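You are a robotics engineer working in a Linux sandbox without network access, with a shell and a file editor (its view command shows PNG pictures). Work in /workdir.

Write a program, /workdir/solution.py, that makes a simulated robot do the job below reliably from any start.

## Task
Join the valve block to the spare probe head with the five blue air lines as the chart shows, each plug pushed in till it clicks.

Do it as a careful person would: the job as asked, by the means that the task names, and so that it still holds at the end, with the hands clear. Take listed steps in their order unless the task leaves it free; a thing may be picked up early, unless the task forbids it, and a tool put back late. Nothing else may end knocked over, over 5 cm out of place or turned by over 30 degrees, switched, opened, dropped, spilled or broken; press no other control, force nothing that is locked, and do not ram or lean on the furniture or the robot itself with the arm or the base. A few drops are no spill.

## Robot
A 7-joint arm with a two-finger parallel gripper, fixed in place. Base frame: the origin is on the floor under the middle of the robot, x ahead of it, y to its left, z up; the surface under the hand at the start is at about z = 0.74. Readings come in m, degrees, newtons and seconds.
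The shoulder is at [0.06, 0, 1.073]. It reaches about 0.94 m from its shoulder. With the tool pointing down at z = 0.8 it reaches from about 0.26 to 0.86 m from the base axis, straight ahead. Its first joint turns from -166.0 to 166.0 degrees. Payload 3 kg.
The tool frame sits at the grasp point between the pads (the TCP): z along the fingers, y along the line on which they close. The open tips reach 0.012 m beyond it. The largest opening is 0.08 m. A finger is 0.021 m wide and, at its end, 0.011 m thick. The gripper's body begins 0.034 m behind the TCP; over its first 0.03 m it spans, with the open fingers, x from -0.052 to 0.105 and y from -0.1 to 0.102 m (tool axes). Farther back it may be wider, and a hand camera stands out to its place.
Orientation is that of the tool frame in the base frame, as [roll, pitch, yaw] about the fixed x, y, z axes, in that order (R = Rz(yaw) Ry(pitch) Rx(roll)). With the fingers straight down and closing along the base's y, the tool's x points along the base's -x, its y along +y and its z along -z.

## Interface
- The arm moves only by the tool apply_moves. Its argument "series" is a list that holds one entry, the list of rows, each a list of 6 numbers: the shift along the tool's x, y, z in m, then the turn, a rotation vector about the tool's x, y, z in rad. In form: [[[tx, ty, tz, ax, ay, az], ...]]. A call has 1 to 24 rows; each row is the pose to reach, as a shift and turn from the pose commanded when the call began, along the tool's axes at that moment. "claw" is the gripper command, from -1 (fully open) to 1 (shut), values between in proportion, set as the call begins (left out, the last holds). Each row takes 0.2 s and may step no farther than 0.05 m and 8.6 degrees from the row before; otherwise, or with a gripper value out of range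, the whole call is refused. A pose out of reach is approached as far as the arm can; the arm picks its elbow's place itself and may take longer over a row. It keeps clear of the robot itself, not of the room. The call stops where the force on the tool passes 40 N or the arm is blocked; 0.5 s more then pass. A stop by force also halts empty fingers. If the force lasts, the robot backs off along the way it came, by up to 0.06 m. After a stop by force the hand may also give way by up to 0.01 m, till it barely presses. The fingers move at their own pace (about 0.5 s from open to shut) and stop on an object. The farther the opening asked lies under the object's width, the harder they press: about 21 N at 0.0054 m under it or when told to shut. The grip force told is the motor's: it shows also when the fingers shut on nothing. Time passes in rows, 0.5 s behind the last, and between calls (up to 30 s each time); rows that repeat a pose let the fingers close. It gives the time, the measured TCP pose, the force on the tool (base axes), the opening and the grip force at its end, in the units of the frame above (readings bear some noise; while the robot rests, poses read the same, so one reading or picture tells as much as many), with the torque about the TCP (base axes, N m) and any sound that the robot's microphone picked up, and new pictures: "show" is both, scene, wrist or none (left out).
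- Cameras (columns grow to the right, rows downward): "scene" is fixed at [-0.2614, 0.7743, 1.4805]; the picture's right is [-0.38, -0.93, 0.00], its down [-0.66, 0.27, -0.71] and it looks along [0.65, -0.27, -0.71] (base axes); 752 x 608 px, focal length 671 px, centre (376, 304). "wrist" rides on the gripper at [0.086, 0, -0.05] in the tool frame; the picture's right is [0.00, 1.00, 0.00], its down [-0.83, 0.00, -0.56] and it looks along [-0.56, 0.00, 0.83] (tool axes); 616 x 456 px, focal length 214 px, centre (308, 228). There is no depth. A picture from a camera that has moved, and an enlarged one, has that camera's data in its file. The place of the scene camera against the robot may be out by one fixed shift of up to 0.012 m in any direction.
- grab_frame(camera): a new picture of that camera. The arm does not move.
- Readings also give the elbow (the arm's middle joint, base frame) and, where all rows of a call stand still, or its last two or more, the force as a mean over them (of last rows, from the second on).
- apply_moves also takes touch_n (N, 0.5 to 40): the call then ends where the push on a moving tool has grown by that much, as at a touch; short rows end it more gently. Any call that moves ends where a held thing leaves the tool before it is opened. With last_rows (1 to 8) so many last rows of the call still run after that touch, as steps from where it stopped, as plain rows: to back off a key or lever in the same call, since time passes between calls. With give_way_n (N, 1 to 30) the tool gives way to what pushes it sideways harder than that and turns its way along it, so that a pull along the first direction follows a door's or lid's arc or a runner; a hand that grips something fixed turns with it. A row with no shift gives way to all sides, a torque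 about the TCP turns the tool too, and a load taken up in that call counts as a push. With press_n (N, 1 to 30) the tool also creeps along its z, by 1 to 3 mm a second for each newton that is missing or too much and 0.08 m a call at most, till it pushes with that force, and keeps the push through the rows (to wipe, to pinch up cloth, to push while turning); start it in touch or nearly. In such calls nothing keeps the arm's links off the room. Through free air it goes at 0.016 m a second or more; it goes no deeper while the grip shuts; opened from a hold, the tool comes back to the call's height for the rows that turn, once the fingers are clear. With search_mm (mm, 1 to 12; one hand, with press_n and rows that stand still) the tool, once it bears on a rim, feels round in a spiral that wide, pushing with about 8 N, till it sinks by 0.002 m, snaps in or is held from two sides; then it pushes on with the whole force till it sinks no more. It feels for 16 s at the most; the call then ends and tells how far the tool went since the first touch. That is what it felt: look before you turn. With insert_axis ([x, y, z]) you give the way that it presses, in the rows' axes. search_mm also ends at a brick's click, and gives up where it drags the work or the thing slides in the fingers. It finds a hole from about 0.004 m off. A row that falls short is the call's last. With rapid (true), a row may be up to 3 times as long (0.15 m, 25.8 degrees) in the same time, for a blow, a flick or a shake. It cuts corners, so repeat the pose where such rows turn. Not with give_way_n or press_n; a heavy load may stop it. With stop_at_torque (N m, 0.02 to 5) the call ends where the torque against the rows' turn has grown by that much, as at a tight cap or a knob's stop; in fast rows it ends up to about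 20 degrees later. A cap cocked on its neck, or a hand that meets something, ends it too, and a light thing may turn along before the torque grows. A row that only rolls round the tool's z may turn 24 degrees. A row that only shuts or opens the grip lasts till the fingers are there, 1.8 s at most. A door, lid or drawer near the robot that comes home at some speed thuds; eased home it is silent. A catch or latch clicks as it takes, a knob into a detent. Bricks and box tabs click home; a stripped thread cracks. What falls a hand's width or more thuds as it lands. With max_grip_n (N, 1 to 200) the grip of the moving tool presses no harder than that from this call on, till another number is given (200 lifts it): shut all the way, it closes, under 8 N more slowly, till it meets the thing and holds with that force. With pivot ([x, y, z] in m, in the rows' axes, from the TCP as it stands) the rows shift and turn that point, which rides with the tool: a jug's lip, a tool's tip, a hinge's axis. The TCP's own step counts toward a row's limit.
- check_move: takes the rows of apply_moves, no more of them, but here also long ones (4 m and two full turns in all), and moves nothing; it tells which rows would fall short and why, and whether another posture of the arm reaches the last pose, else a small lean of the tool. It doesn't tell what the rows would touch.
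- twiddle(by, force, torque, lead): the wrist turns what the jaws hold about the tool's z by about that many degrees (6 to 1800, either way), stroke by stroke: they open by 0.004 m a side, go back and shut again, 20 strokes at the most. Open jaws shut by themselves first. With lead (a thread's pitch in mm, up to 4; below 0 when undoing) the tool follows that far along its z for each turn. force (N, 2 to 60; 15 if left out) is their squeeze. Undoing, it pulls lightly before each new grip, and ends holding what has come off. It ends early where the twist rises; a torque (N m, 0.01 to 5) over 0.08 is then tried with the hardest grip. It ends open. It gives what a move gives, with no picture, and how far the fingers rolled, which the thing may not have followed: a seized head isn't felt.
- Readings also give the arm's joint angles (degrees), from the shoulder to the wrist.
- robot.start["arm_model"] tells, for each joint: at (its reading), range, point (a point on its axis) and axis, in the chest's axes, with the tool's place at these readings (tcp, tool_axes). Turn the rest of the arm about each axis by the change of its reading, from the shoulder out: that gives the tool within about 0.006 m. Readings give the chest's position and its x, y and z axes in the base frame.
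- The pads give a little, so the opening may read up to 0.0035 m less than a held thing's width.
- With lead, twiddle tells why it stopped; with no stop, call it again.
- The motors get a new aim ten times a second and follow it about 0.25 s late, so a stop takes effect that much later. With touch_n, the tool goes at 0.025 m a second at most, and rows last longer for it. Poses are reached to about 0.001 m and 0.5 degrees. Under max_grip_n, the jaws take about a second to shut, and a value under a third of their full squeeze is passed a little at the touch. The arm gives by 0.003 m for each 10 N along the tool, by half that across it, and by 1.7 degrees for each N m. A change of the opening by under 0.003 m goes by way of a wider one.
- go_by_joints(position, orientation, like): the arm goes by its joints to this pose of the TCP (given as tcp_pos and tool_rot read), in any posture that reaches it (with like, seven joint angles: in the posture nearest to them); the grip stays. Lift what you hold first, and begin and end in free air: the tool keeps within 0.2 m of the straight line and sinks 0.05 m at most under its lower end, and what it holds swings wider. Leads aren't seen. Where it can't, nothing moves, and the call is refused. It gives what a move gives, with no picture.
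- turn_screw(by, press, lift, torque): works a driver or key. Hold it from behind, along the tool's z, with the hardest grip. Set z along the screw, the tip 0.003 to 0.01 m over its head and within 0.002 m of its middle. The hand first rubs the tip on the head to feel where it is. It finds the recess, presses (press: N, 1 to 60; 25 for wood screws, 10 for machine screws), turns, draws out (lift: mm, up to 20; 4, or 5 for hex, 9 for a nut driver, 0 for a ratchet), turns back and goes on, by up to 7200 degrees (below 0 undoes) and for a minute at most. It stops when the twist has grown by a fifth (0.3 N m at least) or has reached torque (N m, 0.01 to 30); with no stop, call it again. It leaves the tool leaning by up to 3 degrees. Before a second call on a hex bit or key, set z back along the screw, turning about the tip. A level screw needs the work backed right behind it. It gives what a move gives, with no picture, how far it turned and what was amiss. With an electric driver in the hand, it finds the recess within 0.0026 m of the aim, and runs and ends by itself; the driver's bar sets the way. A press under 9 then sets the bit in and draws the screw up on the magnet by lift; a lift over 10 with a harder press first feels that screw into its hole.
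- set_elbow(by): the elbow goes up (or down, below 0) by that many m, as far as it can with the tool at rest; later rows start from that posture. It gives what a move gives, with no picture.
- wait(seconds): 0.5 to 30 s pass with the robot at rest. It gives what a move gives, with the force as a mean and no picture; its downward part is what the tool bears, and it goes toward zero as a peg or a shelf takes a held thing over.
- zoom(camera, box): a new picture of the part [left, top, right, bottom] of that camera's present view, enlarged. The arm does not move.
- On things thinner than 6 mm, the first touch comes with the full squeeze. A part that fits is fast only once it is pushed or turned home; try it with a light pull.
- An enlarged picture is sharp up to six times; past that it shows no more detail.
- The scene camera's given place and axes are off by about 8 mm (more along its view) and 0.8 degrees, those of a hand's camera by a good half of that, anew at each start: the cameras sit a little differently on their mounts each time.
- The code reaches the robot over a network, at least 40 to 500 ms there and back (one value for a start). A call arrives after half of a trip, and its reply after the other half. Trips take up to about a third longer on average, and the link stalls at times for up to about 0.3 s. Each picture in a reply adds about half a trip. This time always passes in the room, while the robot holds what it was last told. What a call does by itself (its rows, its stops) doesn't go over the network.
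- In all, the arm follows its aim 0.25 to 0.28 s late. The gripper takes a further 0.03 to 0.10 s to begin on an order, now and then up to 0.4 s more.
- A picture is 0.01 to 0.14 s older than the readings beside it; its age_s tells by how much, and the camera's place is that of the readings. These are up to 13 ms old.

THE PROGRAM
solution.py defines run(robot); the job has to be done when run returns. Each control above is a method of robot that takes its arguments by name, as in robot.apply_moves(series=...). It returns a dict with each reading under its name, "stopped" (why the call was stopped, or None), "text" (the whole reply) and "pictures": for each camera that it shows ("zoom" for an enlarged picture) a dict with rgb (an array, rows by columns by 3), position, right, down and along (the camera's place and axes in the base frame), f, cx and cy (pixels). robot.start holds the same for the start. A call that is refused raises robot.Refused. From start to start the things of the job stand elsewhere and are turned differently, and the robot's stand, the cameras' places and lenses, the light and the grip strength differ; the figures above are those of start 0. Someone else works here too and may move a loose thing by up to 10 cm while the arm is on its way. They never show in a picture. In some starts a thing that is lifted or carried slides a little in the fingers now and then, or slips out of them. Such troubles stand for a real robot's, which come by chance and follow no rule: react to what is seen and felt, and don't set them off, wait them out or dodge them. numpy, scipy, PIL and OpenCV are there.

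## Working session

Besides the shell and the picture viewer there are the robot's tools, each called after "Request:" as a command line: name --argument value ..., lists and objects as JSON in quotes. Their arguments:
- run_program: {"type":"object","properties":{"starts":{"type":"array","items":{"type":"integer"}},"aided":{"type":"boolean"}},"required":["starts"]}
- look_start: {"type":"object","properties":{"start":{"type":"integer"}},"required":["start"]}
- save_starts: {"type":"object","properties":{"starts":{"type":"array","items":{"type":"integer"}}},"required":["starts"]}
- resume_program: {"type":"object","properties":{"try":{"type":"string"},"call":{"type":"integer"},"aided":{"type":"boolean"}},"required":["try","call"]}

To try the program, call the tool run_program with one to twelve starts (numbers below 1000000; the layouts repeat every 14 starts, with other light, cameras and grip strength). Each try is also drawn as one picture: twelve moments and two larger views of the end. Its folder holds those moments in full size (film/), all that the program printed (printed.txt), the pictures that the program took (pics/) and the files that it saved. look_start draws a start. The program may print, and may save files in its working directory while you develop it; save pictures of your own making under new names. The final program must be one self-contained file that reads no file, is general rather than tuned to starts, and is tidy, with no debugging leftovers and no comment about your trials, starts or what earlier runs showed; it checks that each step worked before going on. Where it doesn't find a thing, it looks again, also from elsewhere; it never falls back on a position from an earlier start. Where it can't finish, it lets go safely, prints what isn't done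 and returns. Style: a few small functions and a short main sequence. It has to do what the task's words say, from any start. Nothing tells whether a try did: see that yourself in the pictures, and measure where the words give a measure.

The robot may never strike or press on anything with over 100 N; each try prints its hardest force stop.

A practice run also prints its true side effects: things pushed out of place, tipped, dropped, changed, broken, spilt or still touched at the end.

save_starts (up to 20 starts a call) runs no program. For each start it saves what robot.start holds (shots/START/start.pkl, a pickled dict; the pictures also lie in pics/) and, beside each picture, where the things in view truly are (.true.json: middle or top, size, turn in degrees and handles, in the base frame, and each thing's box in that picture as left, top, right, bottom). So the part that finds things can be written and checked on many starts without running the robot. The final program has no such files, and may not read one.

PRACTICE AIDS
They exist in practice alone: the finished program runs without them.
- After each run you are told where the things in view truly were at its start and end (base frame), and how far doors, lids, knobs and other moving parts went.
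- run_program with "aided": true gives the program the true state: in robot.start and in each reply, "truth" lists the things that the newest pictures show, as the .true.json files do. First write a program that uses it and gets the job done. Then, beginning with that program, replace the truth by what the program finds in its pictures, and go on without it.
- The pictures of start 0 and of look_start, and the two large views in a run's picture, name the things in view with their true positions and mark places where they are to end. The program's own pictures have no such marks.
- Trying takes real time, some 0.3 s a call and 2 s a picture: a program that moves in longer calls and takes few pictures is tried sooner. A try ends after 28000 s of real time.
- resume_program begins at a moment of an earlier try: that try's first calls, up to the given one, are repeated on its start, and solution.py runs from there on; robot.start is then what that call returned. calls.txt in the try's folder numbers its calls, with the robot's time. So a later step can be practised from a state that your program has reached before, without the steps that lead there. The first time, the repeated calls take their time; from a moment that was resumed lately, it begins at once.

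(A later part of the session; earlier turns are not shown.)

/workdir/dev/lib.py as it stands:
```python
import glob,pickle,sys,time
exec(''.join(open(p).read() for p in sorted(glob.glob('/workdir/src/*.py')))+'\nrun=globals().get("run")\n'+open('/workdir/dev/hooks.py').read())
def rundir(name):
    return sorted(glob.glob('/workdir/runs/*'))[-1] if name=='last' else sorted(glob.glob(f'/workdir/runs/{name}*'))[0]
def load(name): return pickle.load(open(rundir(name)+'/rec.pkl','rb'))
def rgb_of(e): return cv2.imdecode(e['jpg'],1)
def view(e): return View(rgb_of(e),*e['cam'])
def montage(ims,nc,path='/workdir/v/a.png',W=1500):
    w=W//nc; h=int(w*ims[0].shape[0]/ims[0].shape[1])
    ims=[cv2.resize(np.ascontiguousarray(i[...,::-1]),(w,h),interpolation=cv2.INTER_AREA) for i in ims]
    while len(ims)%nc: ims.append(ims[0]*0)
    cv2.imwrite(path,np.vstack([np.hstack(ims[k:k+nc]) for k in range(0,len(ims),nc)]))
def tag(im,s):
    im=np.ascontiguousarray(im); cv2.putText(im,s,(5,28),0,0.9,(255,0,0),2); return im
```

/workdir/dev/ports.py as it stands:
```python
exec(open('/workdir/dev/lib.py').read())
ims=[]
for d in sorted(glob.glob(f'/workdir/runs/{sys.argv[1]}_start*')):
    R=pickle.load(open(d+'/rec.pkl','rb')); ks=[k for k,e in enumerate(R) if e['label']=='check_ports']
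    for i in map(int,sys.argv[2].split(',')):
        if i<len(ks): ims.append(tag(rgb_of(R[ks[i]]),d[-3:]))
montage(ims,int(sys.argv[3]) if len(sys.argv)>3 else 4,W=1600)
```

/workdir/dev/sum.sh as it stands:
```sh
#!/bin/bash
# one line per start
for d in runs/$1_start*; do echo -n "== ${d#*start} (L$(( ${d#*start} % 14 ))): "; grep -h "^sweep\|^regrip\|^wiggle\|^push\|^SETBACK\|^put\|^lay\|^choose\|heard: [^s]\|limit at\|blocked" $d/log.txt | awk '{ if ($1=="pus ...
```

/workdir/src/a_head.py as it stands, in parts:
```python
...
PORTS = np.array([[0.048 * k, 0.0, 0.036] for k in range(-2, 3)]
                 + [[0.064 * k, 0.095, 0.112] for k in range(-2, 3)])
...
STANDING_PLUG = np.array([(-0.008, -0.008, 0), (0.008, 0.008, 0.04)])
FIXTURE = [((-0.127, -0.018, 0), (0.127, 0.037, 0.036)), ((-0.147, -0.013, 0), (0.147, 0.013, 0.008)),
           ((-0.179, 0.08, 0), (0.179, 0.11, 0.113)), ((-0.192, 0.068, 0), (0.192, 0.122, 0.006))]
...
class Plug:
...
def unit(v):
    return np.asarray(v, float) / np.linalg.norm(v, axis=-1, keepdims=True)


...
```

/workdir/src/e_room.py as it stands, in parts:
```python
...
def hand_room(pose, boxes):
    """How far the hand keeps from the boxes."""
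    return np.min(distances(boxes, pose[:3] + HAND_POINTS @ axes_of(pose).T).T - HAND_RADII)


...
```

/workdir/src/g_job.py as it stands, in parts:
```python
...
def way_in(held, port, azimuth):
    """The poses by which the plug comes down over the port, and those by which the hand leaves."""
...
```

Request:
run_program --starts '[125,126,127,129,130,131,132,133,134,135,136,137]'

```text
start 125: the program ran to its end; ended at 947 s after 503 calls; force stops 0; side effects: none; picture: runs/046_start125/film.png
truly, at the start (base frame, m): blue air line middle [0.017, 0.456, 0.743]; air line plug middle [-0.101, 0.576, 0.746], turned 138.0 degrees; air line plug middle [0.131, 0.331, 0.746], turned 129.0 degrees; blue air line middle [0.049, 0.5, 0.743]; air line plug middle [-0.079, 0.611, 0.746], turned 136.0 degrees; air line plug middle [0.172, 0.384, 0.746], turned 130.0 degrees; blue air line middle [0.02, 0.586, 0.743]; air line plug middle [-0.1, 0.705, 0.746], turned 132.0 degrees; air line plug middle [0.136, 0.463, 0.746], turned 127.0 degrees; blue air line middle [0.15, 0.555, 0.743]; air line plug middle [0.021, 0.662, 0.746], turned 127.0 degrees; air line plug middle [0.275, 0.442, 0.746], turned 114.0 degrees; blue air line middle [0.036, 0.599, 0.746]; air line plug middle [0.007, 0.746, 0.746], turned 134.0 degrees; air line plug middle [-0.041, 0.464, 0.746], turned -135.0 degrees; spring retainer middle [-0.18, 0.689, 0.757], turned -45.0 degrees
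truly, at the end (base frame, m): blue air line middle [0.251, 0.664, 0.871]; air line plug middle [0.225, 0.715, 0.861], turned 90.0 degrees; air line plug middle [0.226, 0.58, 0.785], turned -175.0 degrees; blue air line middle [0.211, 0.716, 0.875]; air line plug middle [0.27, 0.67, 0.861], turned 89.0 degrees; air line plug middle [0.124, 0.682, 0.785], turned -162.0 degrees; blue air line middle [0.131, 0.789, 0.869]; air line plug middle [0.18, 0.76, 0.861], turned 30.0 degrees; air line plug middle [0.091, 0.716, 0.785], turned -141.0 degrees; blue air line middle [0.182, 0.741, 0.874]; air line plug middle [0.158, 0.648, 0.787], turned 12.0 degrees; air line plug middle [0.135, 0.806, 0.861], turned -91.0 degrees; blue air line middle [0.261, 0.66, 0.878]; air line plug middle [0.315, 0.624, 0.862], turned 79.0 degrees; air line plug middle [0.192, 0.614, 0.786], turned -155.0 degrees; spring retainer middle [-0.18, 0.689, 0.757], turned -45.0 degrees
Line C-1: the plug is unclear from close by.
All five lines are joined.
real time 887

start 126: the program ran to its end; ended at 790 s after 470 calls; force stops 0; side effects: none; picture: runs/046_start126/film.png
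truly, at the start (base frame, m): blue air line middle [0.216, 0.482, 0.743]; air line plug middle [0.096, 0.601, 0.746], turned 132.0 degrees; air line plug middle [0.33, 0.358, 0.746], turned 126.0 degrees; blue air line middle [0.285, 0.466, 0.743]; air line plug middle [0.179, 0.598, 0.746], turned 126.0 degrees; air line plug middle [0.385, 0.331, 0.746], turned 120.0 degrees; blue air line middle [0.234, 0.566, 0.743]; air line plug middle [0.12, 0.69, 0.746], turned 130.0 degrees; air line plug middle [0.345, 0.438, 0.746], turned 124.0 degrees; blue air line middle [0.275, 0.612, 0.743]; air line plug middle [0.152, 0.728, 0.746], turned 134.0 degrees; air line plug middle [0.393, 0.492, 0.746], turned 128.0 degrees; blue air line middle [0.295, 0.654, 0.743]; air line plug middle [0.168, 0.765, 0.746], turned 136.0 degrees; air line plug middle [0.418, 0.539, 0.746], turned 130.0 degrees; spring retainer middle [0.033, 0.689, 0.757], turned -45.0 degrees
truly, at the end (base frame, m): blue air line middle [0.334, 0.787, 0.865]; air line plug middle [0.392, 0.76, 0.861], turned 92.0 degrees; air line plug middle [0.302, 0.716, 0.785], turned -166.0 degrees; blue air line middle [0.474, 0.66, 0.879]; air line plug middle [0.528, 0.625, 0.861], turned 89.0 degrees; air line plug middle [0.404, 0.614, 0.785], turned -154.0 degrees; blue air line middle [0.413, 0.71, 0.889]; air line plug middle [0.483, 0.67, 0.861], turned 93.0 degrees; air line plug middle [0.336, 0.682, 0.785], turned -156.0 degrees; blue air line middle [0.467, 0.658, 0.873]; air line plug middle [0.437, 0.715, 0.861], turned 89.0 degrees; air line plug middle [0.438, 0.58, 0.785], turned -167.0 degrees; blue air line middle [0.389, 0.725, 0.881]; air line plug middle [0.37, 0.648, 0.787],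 turned 14.0 degrees; air line plug middle [0.347, 0.806, 0.861], turned -90.0 degrees; spring retainer middle [0.033, 0.689, 0.757], turned -45.0 degrees
All five lines are joined.
real time 844

start 127: the program ran to its end; ended at 874 s after 471 calls; force stops 0; side effects: none; picture: runs/046_start127/film.png
truly, at the start (base frame, m): blue air line middle [0.052, 0.526, 0.743]; air line plug middle [-0.068, 0.644, 0.746], turned 133.0 degrees; air line plug middle [0.169, 0.404, 0.746], turned 127.0 degrees; blue air line middle [0.112, 0.51, 0.743]; air line plug middle [-0.005, 0.632, 0.746], turned 131.0 degrees; air line plug middle [0.225, 0.384, 0.746], turned 125.0 degrees; blue air line middle [0.135, 0.551, 0.743]; air line plug middle [0.014, 0.669, 0.746], turned 133.0 degrees; air line plug middle [0.252, 0.429, 0.746], turned 127.0 degrees; blue air line middle [0.126, 0.643, 0.743]; air line plug middle [0.031, 0.782, 0.746], turned 121.0 degrees; air line plug middle [0.216, 0.5, 0.746], turned 116.0 degrees; blue air line middle [0.2, 0.619, 0.743]; air line plug middle [0.079, 0.737, 0.746], turned 132.0 degrees; air line plug middle [0.316, 0.496, 0.746], turned 127.0 degrees; spring retainer middle [-0.109, 0.689, 0.757], turned -45.0 degrees
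truly, at the end (base frame, m): blue air line middle [0.193, 0.787, 0.864]; air line plug middle [0.251, 0.761, 0.861], turned 96.0 degrees; air line plug middle [0.161, 0.716, 0.785], turned -167.0 degrees; blue air line middle [0.277, 0.719, 0.872]; air line plug middle [0.341, 0.67, 0.861], turned 88.0 degrees; air line plug middle [0.195, 0.682, 0.785], turned -161.0 degrees; blue air line middle [0.333, 0.663, 0.876]; air line plug middle [0.387, 0.625, 0.862], turned 136.0 degrees; air line plug middle [0.263, 0.614, 0.785], turned -147.0 degrees; blue air line middle [0.337, 0.656, 0.87]; air line plug middle [0.296, 0.715, 0.861], turned 90.0 degrees; air line plug middle [0.297, 0.58, 0.785], turned -163.0 degrees; blue air line middle [0.247, 0.723, 0.878]; air line plug middle [0.205, 0.806, 0.861], turned 85.0 degrees; air line plug middle [0.229, 0.648, 0.786], turned -168.0 degrees; spring retainer middle [-0.109, 0.689, 0.757], turned -45.0 degrees
All five lines are joined.
real time 904

start 129: the program ran to its end; ended at 959 s after 525 calls; force stops 0; side effects: none; picture: runs/046_start129/film.png
truly, at the start (base frame, m): blue air line middle [0.356, 0.266, 0.743]; air line plug middle [0.353, 0.435, 0.746], turned 90.0 degrees; air line plug middle [0.356, 0.097, 0.746], turned 85.0 degrees; blue air line middle [0.319, 0.174, 0.743]; air line plug middle [0.319, 0.343, 0.746], turned 87.0 degrees; air line plug middle [0.313, 0.005, 0.746], turned 81.0 degrees; blue air line middle [0.448, 0.136, 0.762]; air line plug middle [0.574, 0.223, 0.753], turned 167.0 degrees; air line plug middle [0.369, -0.002, 0.746], turned 39.0 degrees; blue air line middle [0.418, 0.19, 0.743]; air line plug middle [0.411, 0.359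, 0.746], turned 90.0 degrees; air line plug middle [0.42, 0.021, 0.746], turned 85.0 degrees; blue air line middle [0.44, 0.257, 0.743]; air line plug middle [0.432, 0.426, 0.746], turned 90.0 degrees; air line plug middle [0.443, 0.089, 0.746], turned 84.0 degrees; spring retainer middle [0.31, 0.464, 0.757], turned -90.0 degrees
truly, at the end (base frame, m): blue air line middle [0.598, 0.213, 0.872]; air line plug middle [0.616, 0.132, 0.862], turned 76.0 degrees; air line plug middle [0.52, 0.245, 0.785], turned 171.0 degrees; blue air line middle [0.592, 0.32, 0.865]; air line plug middle [0.615, 0.261, 0.861], turned 47.0 degrees; air line plug middle [0.52, 0.293, 0.785], turned 157.0 degrees; blue air line middle [0.603, 0.129, 0.88]; air line plug middle [0.615, 0.068, 0.861], turned -5.0 degrees; air line plug middle [0.52, 0.149, 0.786], turned 161.0 degrees; blue air line middle [0.584, 0.117, 0.874]; air line plug middle [0.615, 0.197, 0.861], turned 43.0 degrees; air line plug middle [0.52, 0.101, 0.786], turned 133.0 degrees; blue air line middle [0.588, 0.236, 0.875]; air line plug middle [0.615, 0.325, 0.861], turned 45.0 degrees; air line plug middle [0.519, 0.197, 0.786], turned 158.0 degrees; spring retainer middle [0.31, 0.464, 0.757], turned -90.0 degrees
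Line C-1: the plug is not where it was seen.
Line C-1: no plug lies where it can be taken.
All five lines are joined.
real time 944

start 130: the program ran to its end; ended at 824 s after 502 calls; force stops 0; side effects: none; picture: runs/046_start130/film.png
truly, at the start (base frame, m): blue air line middle [0.153, 0.475, 0.743]; air line plug middle [0.032, 0.593, 0.746], turned 133.0 degrees; air line plug middle [0.27, 0.353, 0.746], turned 127.0 degrees; blue air line middle [0.207, 0.475, 0.743]; air line plug middle [0.081, 0.588, 0.746], turned 135.0 degrees; air line plug middle [0.328, 0.357, 0.746], turned 129.0 degrees; blue air line middle [0.22, 0.52, 0.743]; air line plug middle [0.097, 0.636, 0.746], turned 134.0 degrees; air line plug middle [0.339, 0.4, 0.746], turned 128.0 degrees; blue air line middle [0.271, 0.519, 0.743]; air line plug middle [0.148, 0.634, 0.746], turned 134.0 degrees; air line plug middle [0.39, 0.399, 0.746], turned 128.0 degrees; blue air line middle [0.228, 0.583, 0.743]; air line plug middle [0.096, 0.687, 0.746], turned 139.0 degrees; air line plug middle [0.357, 0.473, 0.746], turned 133.0 degrees; rod cap middle [0.447, 0.296, 0.754], turned -45.0 degrees
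truly, at the end (base frame, m): blue air line middle [0.38, 0.68, 0.873]; air line plug middle [0.447, 0.635, 0.861], turned 88.0 degrees; air line plug middle [0.301, 0.647, 0.785], turned -168.0 degrees; blue air line middle [0.441, 0.625, 0.878]; air line plug middle [0.369, 0.579, 0.786], turned -1.0 degrees; air line plug middle [0.493, 0.59, 0.861], turned -103.0 degrees; blue air line middle [0.297, 0.748, 0.844]; air line plug middle [0.357, 0.725, 0.861], turned 91.0 degrees; air line plug middle [0.268, 0.68, 0.786], turned -172.0 degrees; blue air line middle [0.327, 0.671, 0.86]; air line plug middle [0.312, 0.77, 0.861], turned 97.0 degrees; air line plug middle [0.335, 0.613, 0.785], turned -169.0 degrees; blue air line middle [0.443, 0.62, 0.87]; air line plug middle [0.403, 0.545, 0.785], turned 11.0 degrees; air line plug middle [0.402, 0.68, 0.861], turned -90.0 degrees; spring retainer middle [-0.003, 0.653, 0.757], turned -45.0 degrees
All five lines are joined.
real time 906

start 131: the program ran to its end; ended at 974 s after 481 calls; force stops 0; side effects: none; picture: runs/046_start131/film.png
truly, at the start (base frame, m): blue air line middle [0.066, 0.501, 0.743]; air line plug middle [-0.037, 0.633, 0.746], turned 132.0 degrees; air line plug middle [0.156, 0.361, 0.746], turned 124.0 degrees; blue air line middle [0.133, 0.407, 0.744]; air line plug middle [0.024, 0.535, 0.747], turned -12.0 degrees; air line plug middle [0.242, 0.279, 0.746], turned 88.0 degrees; blue air line middle [0.132, 0.48, 0.743]; air line plug middle [0.01, 0.598, 0.746], turned 133.0 degrees; air line plug middle [0.249, 0.359, 0.746], turned 123.0 degrees; blue air line middle [0.192, 0.467, 0.743]; air line plug middle [0.069, 0.583, 0.746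], turned 134.0 degrees; air line plug middle [0.31, 0.347, 0.746], turned 128.0 degrees; blue air line middle [0.248, 0.521, 0.743]; air line plug middle [0.116, 0.627, 0.746], turned 143.0 degrees; air line plug middle [0.38, 0.415, 0.746], turned 143.0 degrees; rod cap middle [0.34, 0.261, 0.754], turned -45.0 degrees
truly, at the end (base frame, m): blue air line middle [0.273, 0.644, 0.872]; air line plug middle [0.341, 0.599, 0.861], turned 92.0 degrees; air line plug middle [0.195, 0.611, 0.785], turned -158.0 degrees; blue air line middle [0.329, 0.59, 0.881]; air line plug middle [0.386, 0.554, 0.861], turned 140.0 degrees; air line plug middle [0.263, 0.543, 0.785], turned -172.0 degrees; blue air line middle [0.195, 0.718, 0.867]; air line plug middle [0.251, 0.69, 0.861], turned 86.0 degrees; air line plug middle [0.161, 0.646, 0.786], turned -162.0 degrees; blue air line middle [0.336, 0.575, 0.871]; air line plug middle [0.296, 0.645, 0.861], turned 91.0 degrees; air line plug middle [0.296, 0.509, 0.785], turned -166.0 degrees; blue air line middle [0.252, 0.66, 0.874]; air line plug middle [0.205, 0.735, 0.861], turned 86.0 degrees; air line plug middle [0.228, 0.577, 0.787], turned -166.0 degrees; spring retainer middle [-0.109, 0.618, 0.757], turned -45.0 degrees
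All five lines are joined.
real time 924

start 132: the program ran to its end; ended at 827 s after 477 calls; force stops 0; side effects: none; picture: runs/046_start132/film.png
truly, at the start (base frame, m): blue air line middle [0.056, 0.447, 0.743]; air line plug middle [-0.064, 0.566, 0.746], turned 132.0 degrees; air line plug middle [0.171, 0.324, 0.746], turned 127.0 degrees; blue air line middle [0.116, 0.453, 0.743]; air line plug middle [-0.004, 0.572, 0.746], turned 132.0 degrees; air line plug middle [0.232, 0.331, 0.746], turned 127.0 degrees; blue air line middle [0.15, 0.492, 0.743]; air line plug middle [0.017, 0.596, 0.746], turned 138.0 degrees; air line plug middle [0.279, 0.384, 0.746], turned 131.0 degrees; blue air line middle [0.093, 0.576, 0.743]; air line plug middle [-0.027, 0.695, 0.746], turned 133.0 degrees; air line plug middle [0.207, 0.452, 0.746], turned 124.0 degrees; blue air line middle [0.123, 0.608, 0.743]; air line plug middle [0.013, 0.736, 0.746], turned 128.0 degrees; air line plug middle [0.229, 0.477, 0.746], turned 122.0 degrees; air line chart middle [0.382, 0.777, 0.953], turned -45.0 degrees
truly, at the end (base frame, m): blue air line middle [0.239, 0.679, 0.874]; air line plug middle [0.306, 0.635, 0.861], turned 90.0 degrees; air line plug middle [0.16, 0.647, 0.785], turned -173.0 degrees; blue air line middle [0.298, 0.626, 0.879]; air line plug middle [0.351, 0.589, 0.861], turned 89.0 degrees; air line plug middle [0.227, 0.579, 0.785], turned -174.0 degrees; blue air line middle [0.161, 0.753, 0.867]; air line plug middle [0.126, 0.681, 0.785], turned 16.0 degrees; air line plug middle [0.215, 0.725, 0.861], turned -87.0 degrees; blue air line middle [0.301, 0.619, 0.871]; air line plug middle [0.261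, 0.545, 0.785], turned 2.0 degrees; air line plug middle [0.26, 0.68, 0.861], turned -97.0 degrees; blue air line middle [0.21, 0.686, 0.879]; air line plug middle [0.17, 0.77, 0.861], turned 90.0 degrees; air line plug middle [0.193, 0.613, 0.786], turned -167.0 degrees; spring retainer middle [-0.144, 0.653, 0.757], turned -45.0 degrees
All five lines are joined.
real time 885

start 133: the program ran to its end; ended at 834 s after 465 calls; force stops 0; side effects: none; picture: runs/046_start133/film.png
truly, at the start (base frame, m): blue air line middle [0.136, 0.428, 0.743]; air line plug middle [0.016, 0.548, 0.746], turned 132.0 degrees; air line plug middle [0.251, 0.305, 0.746], turned 127.0 degrees; blue air line middle [0.228, 0.423, 0.744]; air line plug middle [0.105, 0.536, 0.746], turned 3.0 degrees; air line plug middle [0.358, 0.315, 0.746], turned 103.0 degrees; blue air line middle [0.159, 0.498, 0.744]; air line plug middle [0.029, 0.605, 0.746], turned 122.0 degrees; air line plug middle [0.291, 0.4, 0.747], turned -24.0 degrees; blue air line middle [0.241, 0.499, 0.743]; air line plug middle [0.12, 0.617, 0.746], turned 132.0 degrees; air line plug middle [0.357, 0.377, 0.746], turned 127.0 degrees; blue air line middle [0.244, 0.559, 0.743]; air line plug middle [0.131, 0.684, 0.746], turned 129.0 degrees; air line plug middle [0.353, 0.43, 0.746], turned 123.0 degrees; connecting rod middle [0.519, 0.369, 0.75], turned -45.0 degrees
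truly, at the end (base frame, m): blue air line middle [0.344, 0.644, 0.872]; air line plug middle [0.412, 0.599, 0.861], turned 89.0 degrees; air line plug middle [0.266, 0.611, 0.785], turned -152.0 degrees; blue air line middle [0.274, 0.716, 0.874]; air line plug middle [0.321, 0.69, 0.861], turned 32.0 degrees; air line plug middle [0.232, 0.646, 0.786], turned -128.0 degrees; blue air line middle [0.404, 0.593, 0.874]; air line plug middle [0.334, 0.544, 0.785], turned 18.0 degrees; air line plug middle [0.457, 0.554, 0.861], turned -91.0 degrees; blue air line middle [0.41, 0.583, 0.865]; air line plug middle [0.367, 0.645, 0.861], turned 89.0 degrees; air line plug middle [0.367, 0.51, 0.785], turned -166.0 degrees; blue air line middle [0.312, 0.642, 0.874]; air line plug middle [0.276, 0.735, 0.861], turned 86.0 degrees; air line plug middle [0.3, 0.577, 0.786], turned -164.0 degrees; spring retainer middle [-0.038, 0.618, 0.757], turned -45.0 degrees
All five lines are joined.
real time 895

start 134: the program ran to its end; ended at 788 s after 472 calls; force stops 0; side effects: none; picture: runs/046_start134/film.png
truly, at the start (base frame, m): blue air line middle [0.112, 0.369, 0.743]; air line plug middle [-0.007, 0.489, 0.746], turned 132.0 degrees; air line plug middle [0.226, 0.245, 0.746], turned 126.0 degrees; blue air line middle [0.116, 0.445, 0.743]; air line plug middle [-0.008, 0.559, 0.746], turned 134.0 degrees; air line plug middle [0.236, 0.326, 0.746], turned 129.0 degrees; blue air line middle [0.132, 0.48, 0.743]; air line plug middle [0.01, 0.598, 0.746], turned 132.0 degrees; air line plug middle [0.249, 0.359, 0.746], turned 123.0 degrees; blue air line middle [0.169, 0.507, 0.743]; air line plug middle [0.05, 0.627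, 0.746], turned 132.0 degrees; air line plug middle [0.283, 0.383, 0.746], turned 126.0 degrees; blue air line middle [0.142, 0.564, 0.743]; air line plug middle [0.015, 0.676, 0.746], turned 135.0 degrees; air line plug middle [0.264, 0.447, 0.746], turned 130.0 degrees; spring retainer middle [-0.109, 0.618, 0.757], turned -45.0 degrees
truly, at the end (base frame, m): blue air line middle [0.273, 0.644, 0.872]; air line plug middle [0.341, 0.599, 0.861], turned 79.0 degrees; air line plug middle [0.195, 0.611, 0.785], turned -163.0 degrees; blue air line middle [0.333, 0.589, 0.877]; air line plug middle [0.263, 0.544, 0.785], turned 0.0 degrees; air line plug middle [0.386, 0.554, 0.861], turned -91.0 degrees; blue air line middle [0.195, 0.716, 0.865]; air line plug middle [0.251, 0.69, 0.861], turned 90.0 degrees; air line plug middle [0.161, 0.645, 0.785], turned -171.0 degrees; blue air line middle [0.337, 0.574, 0.867]; air line plug middle [0.296, 0.645, 0.861], turned 92.0 degrees; air line plug middle [0.297, 0.51, 0.785], turned -167.0 degrees; blue air line middle [0.253, 0.663, 0.875]; air line plug middle [0.229, 0.577, 0.787], turned 5.0 degrees; air line plug middle [0.206, 0.735, 0.861], turned -90.0 degrees; spring retainer middle [-0.109, 0.618, 0.757], turned -45.0 degrees
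All five lines are joined.
real time 827

start 135: the program ran to its end; ended at 946 s after 508 calls; force stops 0; side effects: none; picture: runs/046_start135/film.png
truly, at the start (base frame, m): blue air line middle [0.06, 0.445, 0.743]; air line plug middle [-0.062, 0.562, 0.746], turned 133.0 degrees; air line plug middle [0.178, 0.325, 0.746], turned 128.0 degrees; blue air line middle [0.081, 0.471, 0.743]; air line plug middle [-0.04, 0.589, 0.746], turned 133.0 degrees; air line plug middle [0.197, 0.349, 0.746], turned 127.0 degrees; blue air line middle [0.075, 0.538, 0.743]; air line plug middle [-0.046, 0.655, 0.746], turned 133.0 degrees; air line plug middle [0.193, 0.417, 0.746], turned 127.0 degrees; blue air line middle [0.137, 0.512, 0.743]; air line plug middle [0.021, 0.635, 0.746], turned 130.0 degrees; air line plug middle [0.248, 0.385, 0.746], turned 125.0 degrees; blue air line middle [0.168, 0.552, 0.743]; air line plug middle [0.057, 0.68, 0.746], turned 128.0 degrees; air line plug middle [0.275, 0.421, 0.746], turned 122.0 degrees; rod cap middle [0.305, 0.296, 0.754], turned -45.0 degrees
truly, at the end (base frame, m): blue air line middle [0.175, 0.748, 0.877]; air line plug middle [0.215, 0.725, 0.862], turned 32.0 degrees; air line plug middle [0.126, 0.681, 0.786], turned -155.0 degrees; blue air line middle [0.238, 0.681, 0.873]; air line plug middle [0.159, 0.647, 0.785], turned 10.0 degrees; air line plug middle [0.305, 0.634, 0.862], turned -92.0 degrees; blue air line middle [0.296, 0.629, 0.874]; air line plug middle [0.227, 0.579, 0.785], turned 23.0 degrees; air line plug middle [0.351, 0.59, 0.861], turned -90.0 degrees; blue air line middle [0.3, 0.623, 0.869]; air line plug middle [0.26, 0.68, 0.861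], turned 90.0 degrees; air line plug middle [0.261, 0.545, 0.785], turned -174.0 degrees; blue air line middle [0.197, 0.673, 0.875]; air line plug middle [0.169, 0.77, 0.862], turned 83.0 degrees; air line plug middle [0.193, 0.613, 0.787], turned -178.0 degrees; spring retainer middle [-0.144, 0.653, 0.757], turned -45.0 degrees
All five lines are joined.
real time 960

start 136: the program ran to its end; ended at 821 s after 470 calls; force stops 0; side effects: none; picture: runs/046_start136/film.png
truly, at the start (base frame, m): blue air line middle [0.075, 0.4, 0.743]; air line plug middle [-0.047, 0.518, 0.746], turned 133.0 degrees; air line plug middle [0.192, 0.279, 0.746], turned 127.0 degrees; blue air line middle [0.067, 0.467, 0.743]; air line plug middle [-0.054, 0.585, 0.746], turned 133.0 degrees; air line plug middle [0.184, 0.345, 0.746], turned 127.0 degrees; blue air line middle [0.131, 0.474, 0.743]; air line plug middle [0.001, 0.582, 0.746], turned 137.0 degrees; air line plug middle [0.257, 0.362, 0.746], turned 132.0 degrees; blue air line middle [0.16, 0.509, 0.743]; air line plug middle [0.039, 0.626, 0.746], turned 132.0 degrees; air line plug middle [0.277, 0.387, 0.746], turned 123.0 degrees; blue air line middle [0.181, 0.56, 0.743]; air line plug middle [0.063, 0.681, 0.746], turned 131.0 degrees; air line plug middle [0.294, 0.435, 0.746], turned 126.0 degrees; connecting rod middle [0.448, 0.369, 0.75], turned -45.0 degrees
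truly, at the end (base frame, m): blue air line middle [0.273, 0.643, 0.873]; air line plug middle [0.341, 0.599, 0.861], turned 89.0 degrees; air line plug middle [0.195, 0.611, 0.785], turned -169.0 degrees; blue air line middle [0.333, 0.59, 0.878]; air line plug middle [0.386, 0.554, 0.861], turned 87.0 degrees; air line plug middle [0.263, 0.544, 0.785], turned -168.0 degrees; blue air line middle [0.196, 0.718, 0.867]; air line plug middle [0.161, 0.646, 0.786], turned 15.0 degrees; air line plug middle [0.251, 0.69, 0.861], turned -89.0 degrees; blue air line middle [0.337, 0.581, 0.867]; air line plug middle [0.296, 0.644, 0.861], turned 90.0 degrees; air line plug middle [0.296, 0.51, 0.785], turned -167.0 degrees; blue air line middle [0.248, 0.656, 0.878]; air line plug middle [0.228, 0.577, 0.786], turned 14.0 degrees; air line plug middle [0.205, 0.735, 0.861], turned -88.0 degrees; spring retainer middle [-0.109, 0.618, 0.757], turned -45.0 degrees
All five lines are joined.
real time 854

start 137: the program ran to its end; ended at 859 s after 493 calls; force stops 0; side effects: none; picture: runs/046_start137/film.png
truly, at the start (base frame, m): blue air line middle [0.113, 0.498, 0.743]; air line plug middle [-0.012, 0.611, 0.746], turned 135.0 degrees; air line plug middle [0.234, 0.381, 0.746], turned 129.0 degrees; blue air line middle [0.151, 0.591, 0.743]; air line plug middle [0.065, 0.737, 0.747], turned 123.0 degrees; air line plug middle [0.232, 0.443, 0.747], turned 120.0 degrees; blue air line middle [0.238, 0.711, 0.81]; air line plug middle [0.349, 0.81, 0.831], turned 127.0 degrees; air line plug middle [0.178, 0.575, 0.749], turned -17.0 degrees; blue air line middle [0.177, 0.578, 0.744]; air line plug middle [0.036, 0.67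, 0.746], turned 15.0 degrees; air line plug middle [0.312, 0.479, 0.746], turned 92.0 degrees; blue air line middle [0.26, 0.595, 0.743]; air line plug middle [0.143, 0.716, 0.746], turned 131.0 degrees; air line plug middle [0.373, 0.469, 0.746], turned 125.0 degrees; bearing shell middle [0.418, 0.232, 0.75], turned -45.0 degrees
truly, at the end (base frame, m): blue air line middle [0.264, 0.787, 0.864]; air line plug middle [0.321, 0.76, 0.861], turned 87.0 degrees; air line plug middle [0.232, 0.716, 0.785], turned 179.0 degrees; blue air line middle [0.361, 0.712, 0.864]; air line plug middle [0.412, 0.67, 0.861], turned 79.0 degrees; air line plug middle [0.265, 0.682, 0.785], turned -169.0 degrees; blue air line middle [0.398, 0.659, 0.874]; air line plug middle [0.457, 0.625, 0.862], turned -3.0 degrees; air line plug middle [0.333, 0.614, 0.785], turned -85.0 degrees; blue air line middle [0.406, 0.662, 0.873]; air line plug middle [0.367, 0.58, 0.785], turned 17.0 degrees; air line plug middle [0.367, 0.715, 0.861], turned -99.0 degrees; blue air line middle [0.317, 0.724, 0.878]; air line plug middle [0.276, 0.806, 0.861], turned 90.0 degrees; air line plug middle [0.3, 0.648, 0.786], turned -167.0 degrees; spring retainer middle [-0.038, 0.689, 0.757], turned -45.0 degrees
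All five lines are joined.
real time 933
```

```bash
cd /workdir; cp -r src old/src_ctx8b; sh dev/sum.sh 046; for s in 125 126 131 134 135; do echo $s; grep "^push\|^sweep\|^SETB" runs/046_start$s/log.txt | tr '\n' ';' | sed 's/push//g; s/sweep 0.0 0.0/S/g; s/ True//g'; echo; done; python dev/ports.py 046 -1
```

```text
== 125 (L13): Dl+ oput D+ Dl+ D+ Dl+ D+ Dl+ {STOP}D+ o[the plug is unclear from close by] oput Dlw+ D+ ports ABCDE12345
== 126 (L0): Dl+ D+ Dl+ D+ Dl+ D+ oput Dl+ D+ oput Dlw+ D+ ports ABCDE12345
== 127 (L1): Dl+ Dr+ Dl+ D+ Dl+ D+ oput Dl+ D+ oput Dlw+ D+ ports ABCDE12345
== 129 (L3): Dl+ Dr-+ Dl+ Drw+ Dl+ D+ oput Dl+ D+ o[the plug is not where it was seen] oput [no plug lies where it can be taken] Dlw+ D+ ports ABCDE12345
== 130 (L4): Dl+ D+ Dl+ D+ Dl+ D+ Dl+ D+ oput DlwvS-S-Sww+ D+ ports ABCDE12345
== 131 (L5): Dl+ D+ Dl+ D+ Dl+ D+ oput Dl+ D-+ oput Dlww+ D+ ports ABCDE12345
== 132 (L6): Dl+ D+ Dl+ D+ Dl+ D+ oput Dl+ D+ oput Dlw+ D+ ports ABCDE12345
== 133 (L7): Dl+ D+ Dl+ D+ Dl+ D+ oput Dl+ D+ oput Dlww+ D+ ports ABCDE12345
== 134 (L8): Dl+ D+ Dl+ D+ Dl+ D+ oput Dl+ D+ oput Dlw+ D+ ports ABCDE12345
== 135 (L9): Dl+ D+ Dl+ D+ Dl+ D+ oput Dl+ D+ oput Dlw+ DwvSwvS+ ports ABCDE12345
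== 136 (L10): Dl+ D+ Dl+ D+ Dl+ D+ oput Dl+ D+ oput Dlw+ D+ ports ABCDE12345
== 137 (L11): oput {thud}Drl-+ Drw+ Dl+ D+ Dl+ D+ Dl+ D+ oput Dlw+ D+ ports ABCDE12345
125
 -0.2 -0.8 -10.2 16.0; -0.5 -0.9 -9.8 16.3; 0.0 -0.3 -10.4 15.2; 0.3 -0.4 -10.2 15.3; 0.0 -0.7 -10.3 15.5; 0.6 -0.5 -10.2 17.4; 0.3 -0.4 -10.3 17.8; -0.1 -0.6 -9.8 15.6;SETBACK the plug is unclear from close by; 0.7 -0.7 -8.9 15.2; -0.1 -0.6 -10.4 13.9;
126
 -0.2 -0.1 -10.3 19.0; 0.0 0.3 -10.3 16.0; -0.2 0.1 -10.3 18.3; -0.3 0.3 -10.2 16.0; 0.4 -0.3 -9.6 15.6; 0.2 0.1 -10.9 15.0; 0.9 0.4 -10.2 15.9; 0.6 -0.0 -10.9 14.2; -0.0 0.3 -8.8 16.7; -0.1 -0.5 -10.5 14.3;
131
 -0.4 0.3 -10.0 18.7; -0.0 -0.5 -10.5 14.3; -0.1 0.5 -9.8 15.9; 0.8 0.0 -10.0 18.3; 0.4 -0.1 -9.8 17.8; -1.3 -0.4 -10.2 16.6; 0.3 0.3 -10.0 19.5; 0.3 -0.9 -1.0 13.4 False; 0.7 -0.1 -9.8 14.1; 1.3 0.4 -9.3 13.7; -0.5 -0.3 -10.0 13.5;
134
 0.0 -0.3 -10.1 16.7; 0.0 -0.2 -10.2 16.3; 0.5 -0.0 -9.7 13.4; 0.2 0.3 -10.5 15.8; 0.2 -0.3 -10.0 18.4; 0.1 -0.2 -10.6 14.0; -0.1 -0.4 -10.6 16.4; 0.5 -0.2 -10.7 13.8; 0.5 0.0 -8.6 16.2; 0.5 -0.2 -10.1 15.3;
135
 -0.7 0.4 -10.7 16.1; 0.5 0.1 -10.5 15.4; 0.2 0.0 -10.9 17.5; -0.1 0.3 -9.9 15.2; -0.0 -0.2 -10.3 13.8; 0.1 0.5 -9.5 15.3; 0.3 0.5 -11.2 17.4; -0.2 0.4 -10.1 16.2; 0.3 0.3 -9.1 14.0; 0.1 0.4 -7.5 14.7 False;S 0.014; 0.2 -0.2 -8.2 15.8 False;S -0.014; -0.1 0.2 -9.5 14.7;
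```

View /workdir/v/a.png

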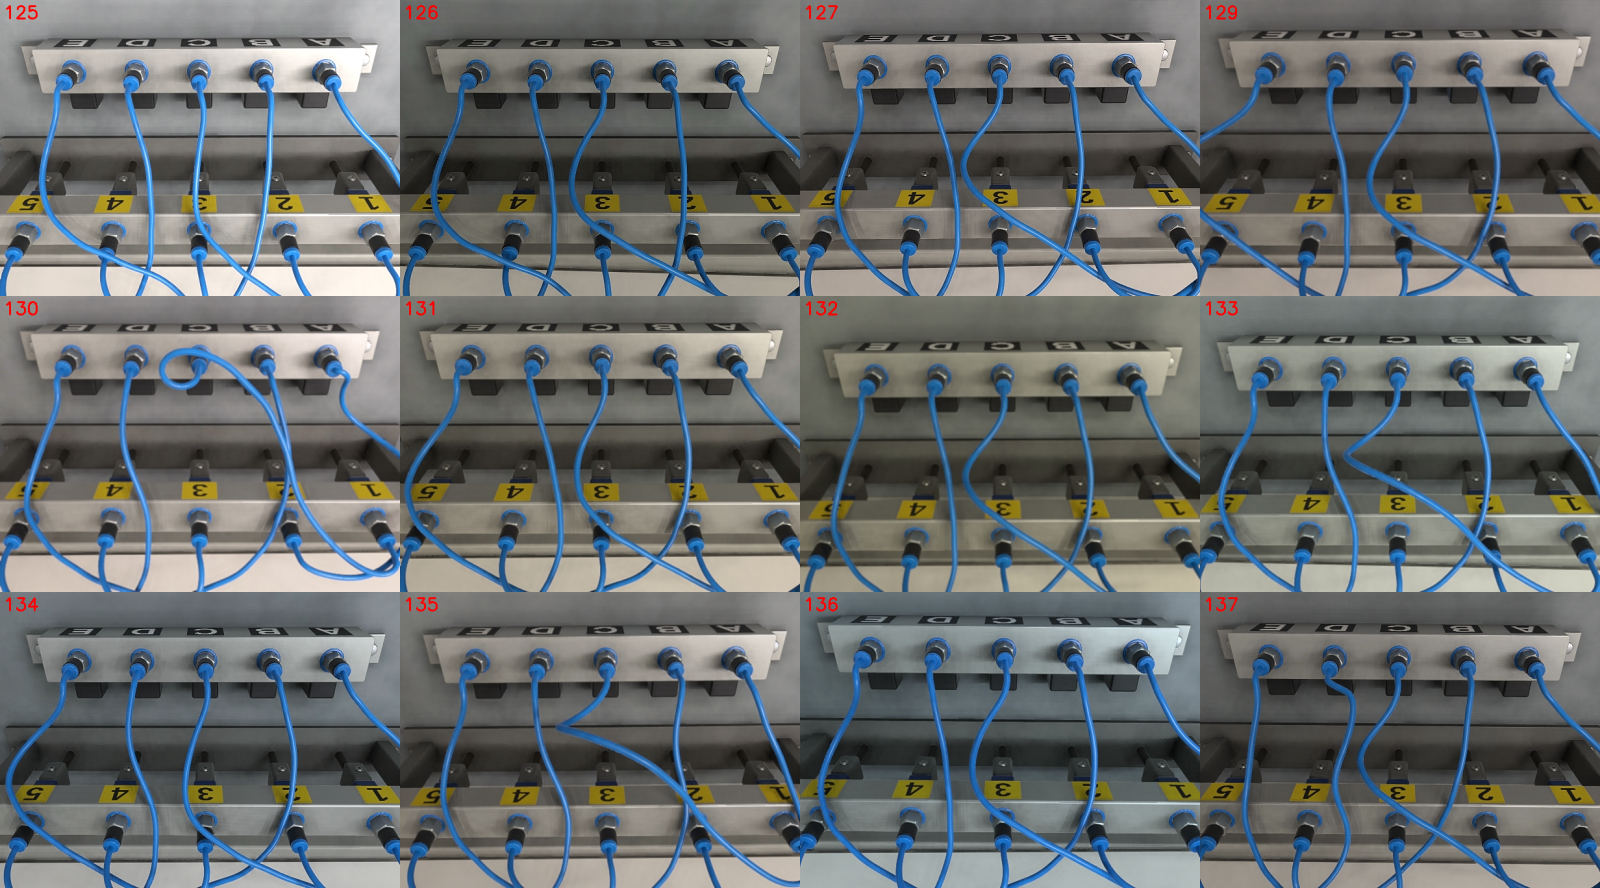

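```bash
cd /workdir && cat > /tmp/t61.py <<'E'
exec(open('/workdir/dev/lib.py').read())
held=Plug(np.array([-0.0072,0,0.0103]),unit(X+Z))
for az in range(-142,-80,4):
    p=way_in(held,PORTS[2],az)[1][0]
    print(az,[round(1000*hand_room(p,[PORTS[k]+STANDING_PLUG]),1) for k in (0,1,3,4)], round(1000*hand_room(p,FIXTURE[2:]),1))
E
python /tmp/t61.py; grep -h "^lay" runs/046*/log.txt | sed 's/.*az\(-[0-9]*\).*/\1/' | paste - - - - -; grep -n "thud\|limit at\|blocked" runs/046*/log.txt | cut -c1-330; grep -A12 "^trial" runs/046_start126/log.txt | grep push_home | tail -18 | cut -c1-110
```

```text
-142 [np.float64(-13.8), np.float64(-5.5), np.float64(23.6), np.float64(70.0)] 15.8
-138 [np.float64(-13.3), np.float64(-4.6), np.float64(21.9), np.float64(68.6)] 21.5
-134 [np.float64(-12.0), np.float64(-3.5), np.float64(20.3), np.float64(67.3)] 27.6
-130 [np.float64(-10.0), np.float64(-2.0), np.float64(18.8), np.float64(66.1)] 33.9
-126 [np.float64(-7.4), np.float64(-0.1), np.float64(17.5), np.float64(65.0)] 40.4
-122 [np.float64(-4.2), np.float64(0.0), np.float64(16.3), np.float64(64.1)] 47.1
-118 [np.float64(-0.6), np.float64(0.0), np.float64(15.4), np.float64(61.8)] 54.0
-114 [np.float64(2.9), np.float64(0.0), np.float64(14.8), np.float64(56.6)] 61.0
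-110 [np.float64(4.0), np.float64(0.0), np.float64(14.4), np.float64(51.1)] 67.8
-106 [np.float64(7.2), np.float64(0.0), np.float64(14.0), np.float64(45.8)] 69.4
-102 [np.float64(12.9), np.float64(0.0), np.float64(11.2), np.float64(40.6)] 71.1
-98 [np.float64(16.5), np.float64(0.0), np.float64(8.4), np.float64(35.6)] 72.9
-94 [np.float64(21.9), np.float64(0.4), np.float64(5.6), np.float64(31.0)] 74.7
-90 [np.float64(26.8), np.float64(2.8), np.float64(2.8), np.float64(26.8)] 76.5
-86 [np.float64(31.0), np.float64(5.6), np.float64(0.4), np.float64(21.9)] 74.7
-82 [np.float64(35.6), np.float64(8.4), np.float64(0.0), np.float64(16.5)] 72.9
-109	-121	-101	-125	-125
-113	-121	-125	-125	-125
-105	-121	-125	-125	-125
-113	-109	-121	-137	-125
-125	-121	-125	-125	-125
-121	-117	-121	-125	-125
-129	-121	-121	-125	-125
-121	-109	-93	-125	-125
-125	-121	-125	-125	-125
-105	-125	-113	-125	-125
-125	-121	-125	-125	-125
-101	-121	-125	-121	-125
runs/046_start125/log.txt:404:  [647 insert] [ 75.2 -33.   73.9] [-122  -45    0] miss 7.5 0.2 F [ 0.8 -0.2 -0.2] gap 22.2 q [142, 53, -56, 126, -11, 16, 99] el 1.22 stopped in row 8: the arm was blocked (arm near the robot's body)
runs/046_start137/log.txt:37:  [59 draw] [ -80.1 -130.5   79.6] [-70  26   6] miss 1.1 0.4 F [ 0.   0.  -0.4] gap 3.1 q [87, 47, -7, 83, 6, 77, 12] el 1.23 heard: thud
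  [597 push_home] [ -3.   83.3 137.9] [-105  -45    0] miss 5.0 0.3 F [ 1.5 -1.8  7.5] gap 10.7 q [95, 57, -40
  [599 push_home] [ -3.1  83.3 136.9] [-105  -45    0] miss 7.0 0.4 F [ 3.2 -1.1 10.9] gap 10.7 q [96, 57, -40
  [600 push_home] [ -3.2  83.3 132.8] [-105  -45    0] miss 5.9 0.4 F [ 3.  -0.3 10. ] gap 10.7 q [95, 58, -40
  [602 push_home] [ -3.1  83.3 132.7] [-105  -45    0] miss 8.8 0.4 F [ 2.2 -2.3 14.2] gap 10.7 q [95, 58, -40
  [715 push_home] [-5.8 -8.7 66.8] [-122  -45    0] miss 1.1 0.2 F [-0.  -0.4  3. ] gap 10.5 q [110, 59, -46, 
  [716 push_home] [-5.5 -8.7 65.1] [-122  -45    0] miss 2.2 0.2 F [-0.4 -0.7  6. ] gap 10.5 q [110, 59, -46, 
  [718 push_home] [-5.7 -9.  63.6] [-122  -45    0] miss 3.7 0.2 F [ 0.4 -0.7  8.1] gap 10.5 q [110, 60, -46, 
  [719 push_home] [-5.4 -8.9 62.4] [-122  -45    0] miss 5.4 0.4 F [ 0.2 -2.5 13.2] gap 10.5 q [110, 60, -46, 
  <pic 95 push_home>
  [723 push_home] [-5.4 -8.6 61.9] [-122  -45    0] miss 4.9 0.4 F [-0.2 -2.7 11.8] gap 10.5 q [110, 60, -46, 
  [724 push_home] [-5.5 -8.6 60.6] [-122  -45   -1] miss 6.6 0.6 F [ 0.1 -3.  12.9] gap 10.5 q [109, 60, -46, 
  [767 push_home] [-130.3   84.1  142.4] [-105  -45    0] miss 0.7 0.4 F [2.3 0.2 2.1] gap 10.1 q [95, 63, -34
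  [769 push_home] [-130.7   84.2  141.5] [-105  -45    0] miss 1.7 0.4 F [ 3.4 -0.4  3.8] gap 10.1 q [95, 63, 
  [770 push_home] [-130.4   84.2  140.1] [-105  -45    0] miss 3.3 0.3 F [ 2.5 -1.1  6.8] gap 10.1 q [95, 64, 
  [772 push_home] [-131.1   84.8  139.2] [-105  -45    0] miss 5.4 0.4 F [ 3.2 -1.5  8.9] gap 10.2 q [95, 64, 
  [773 push_home] [-131.4   84.7  138.5] [-105  -45    0] miss 7.7 0.4 F [ 3.9 -2.2 11.3] gap 10.2 q [95, 64, 
  [774 push_home] [-131.1   84.7  134.3] [-105  -46    0] miss 6.5 0.5 F [ 2.5  0.9 10.1] gap 10.2 q [95, 64, 
  [776 push_home] [-131.2   84.7  134.2] [-105  -46    0] miss 9.4 0.5 F [ 4.8 -3.  14.3] gap 10.2 q [95, 64, 
```

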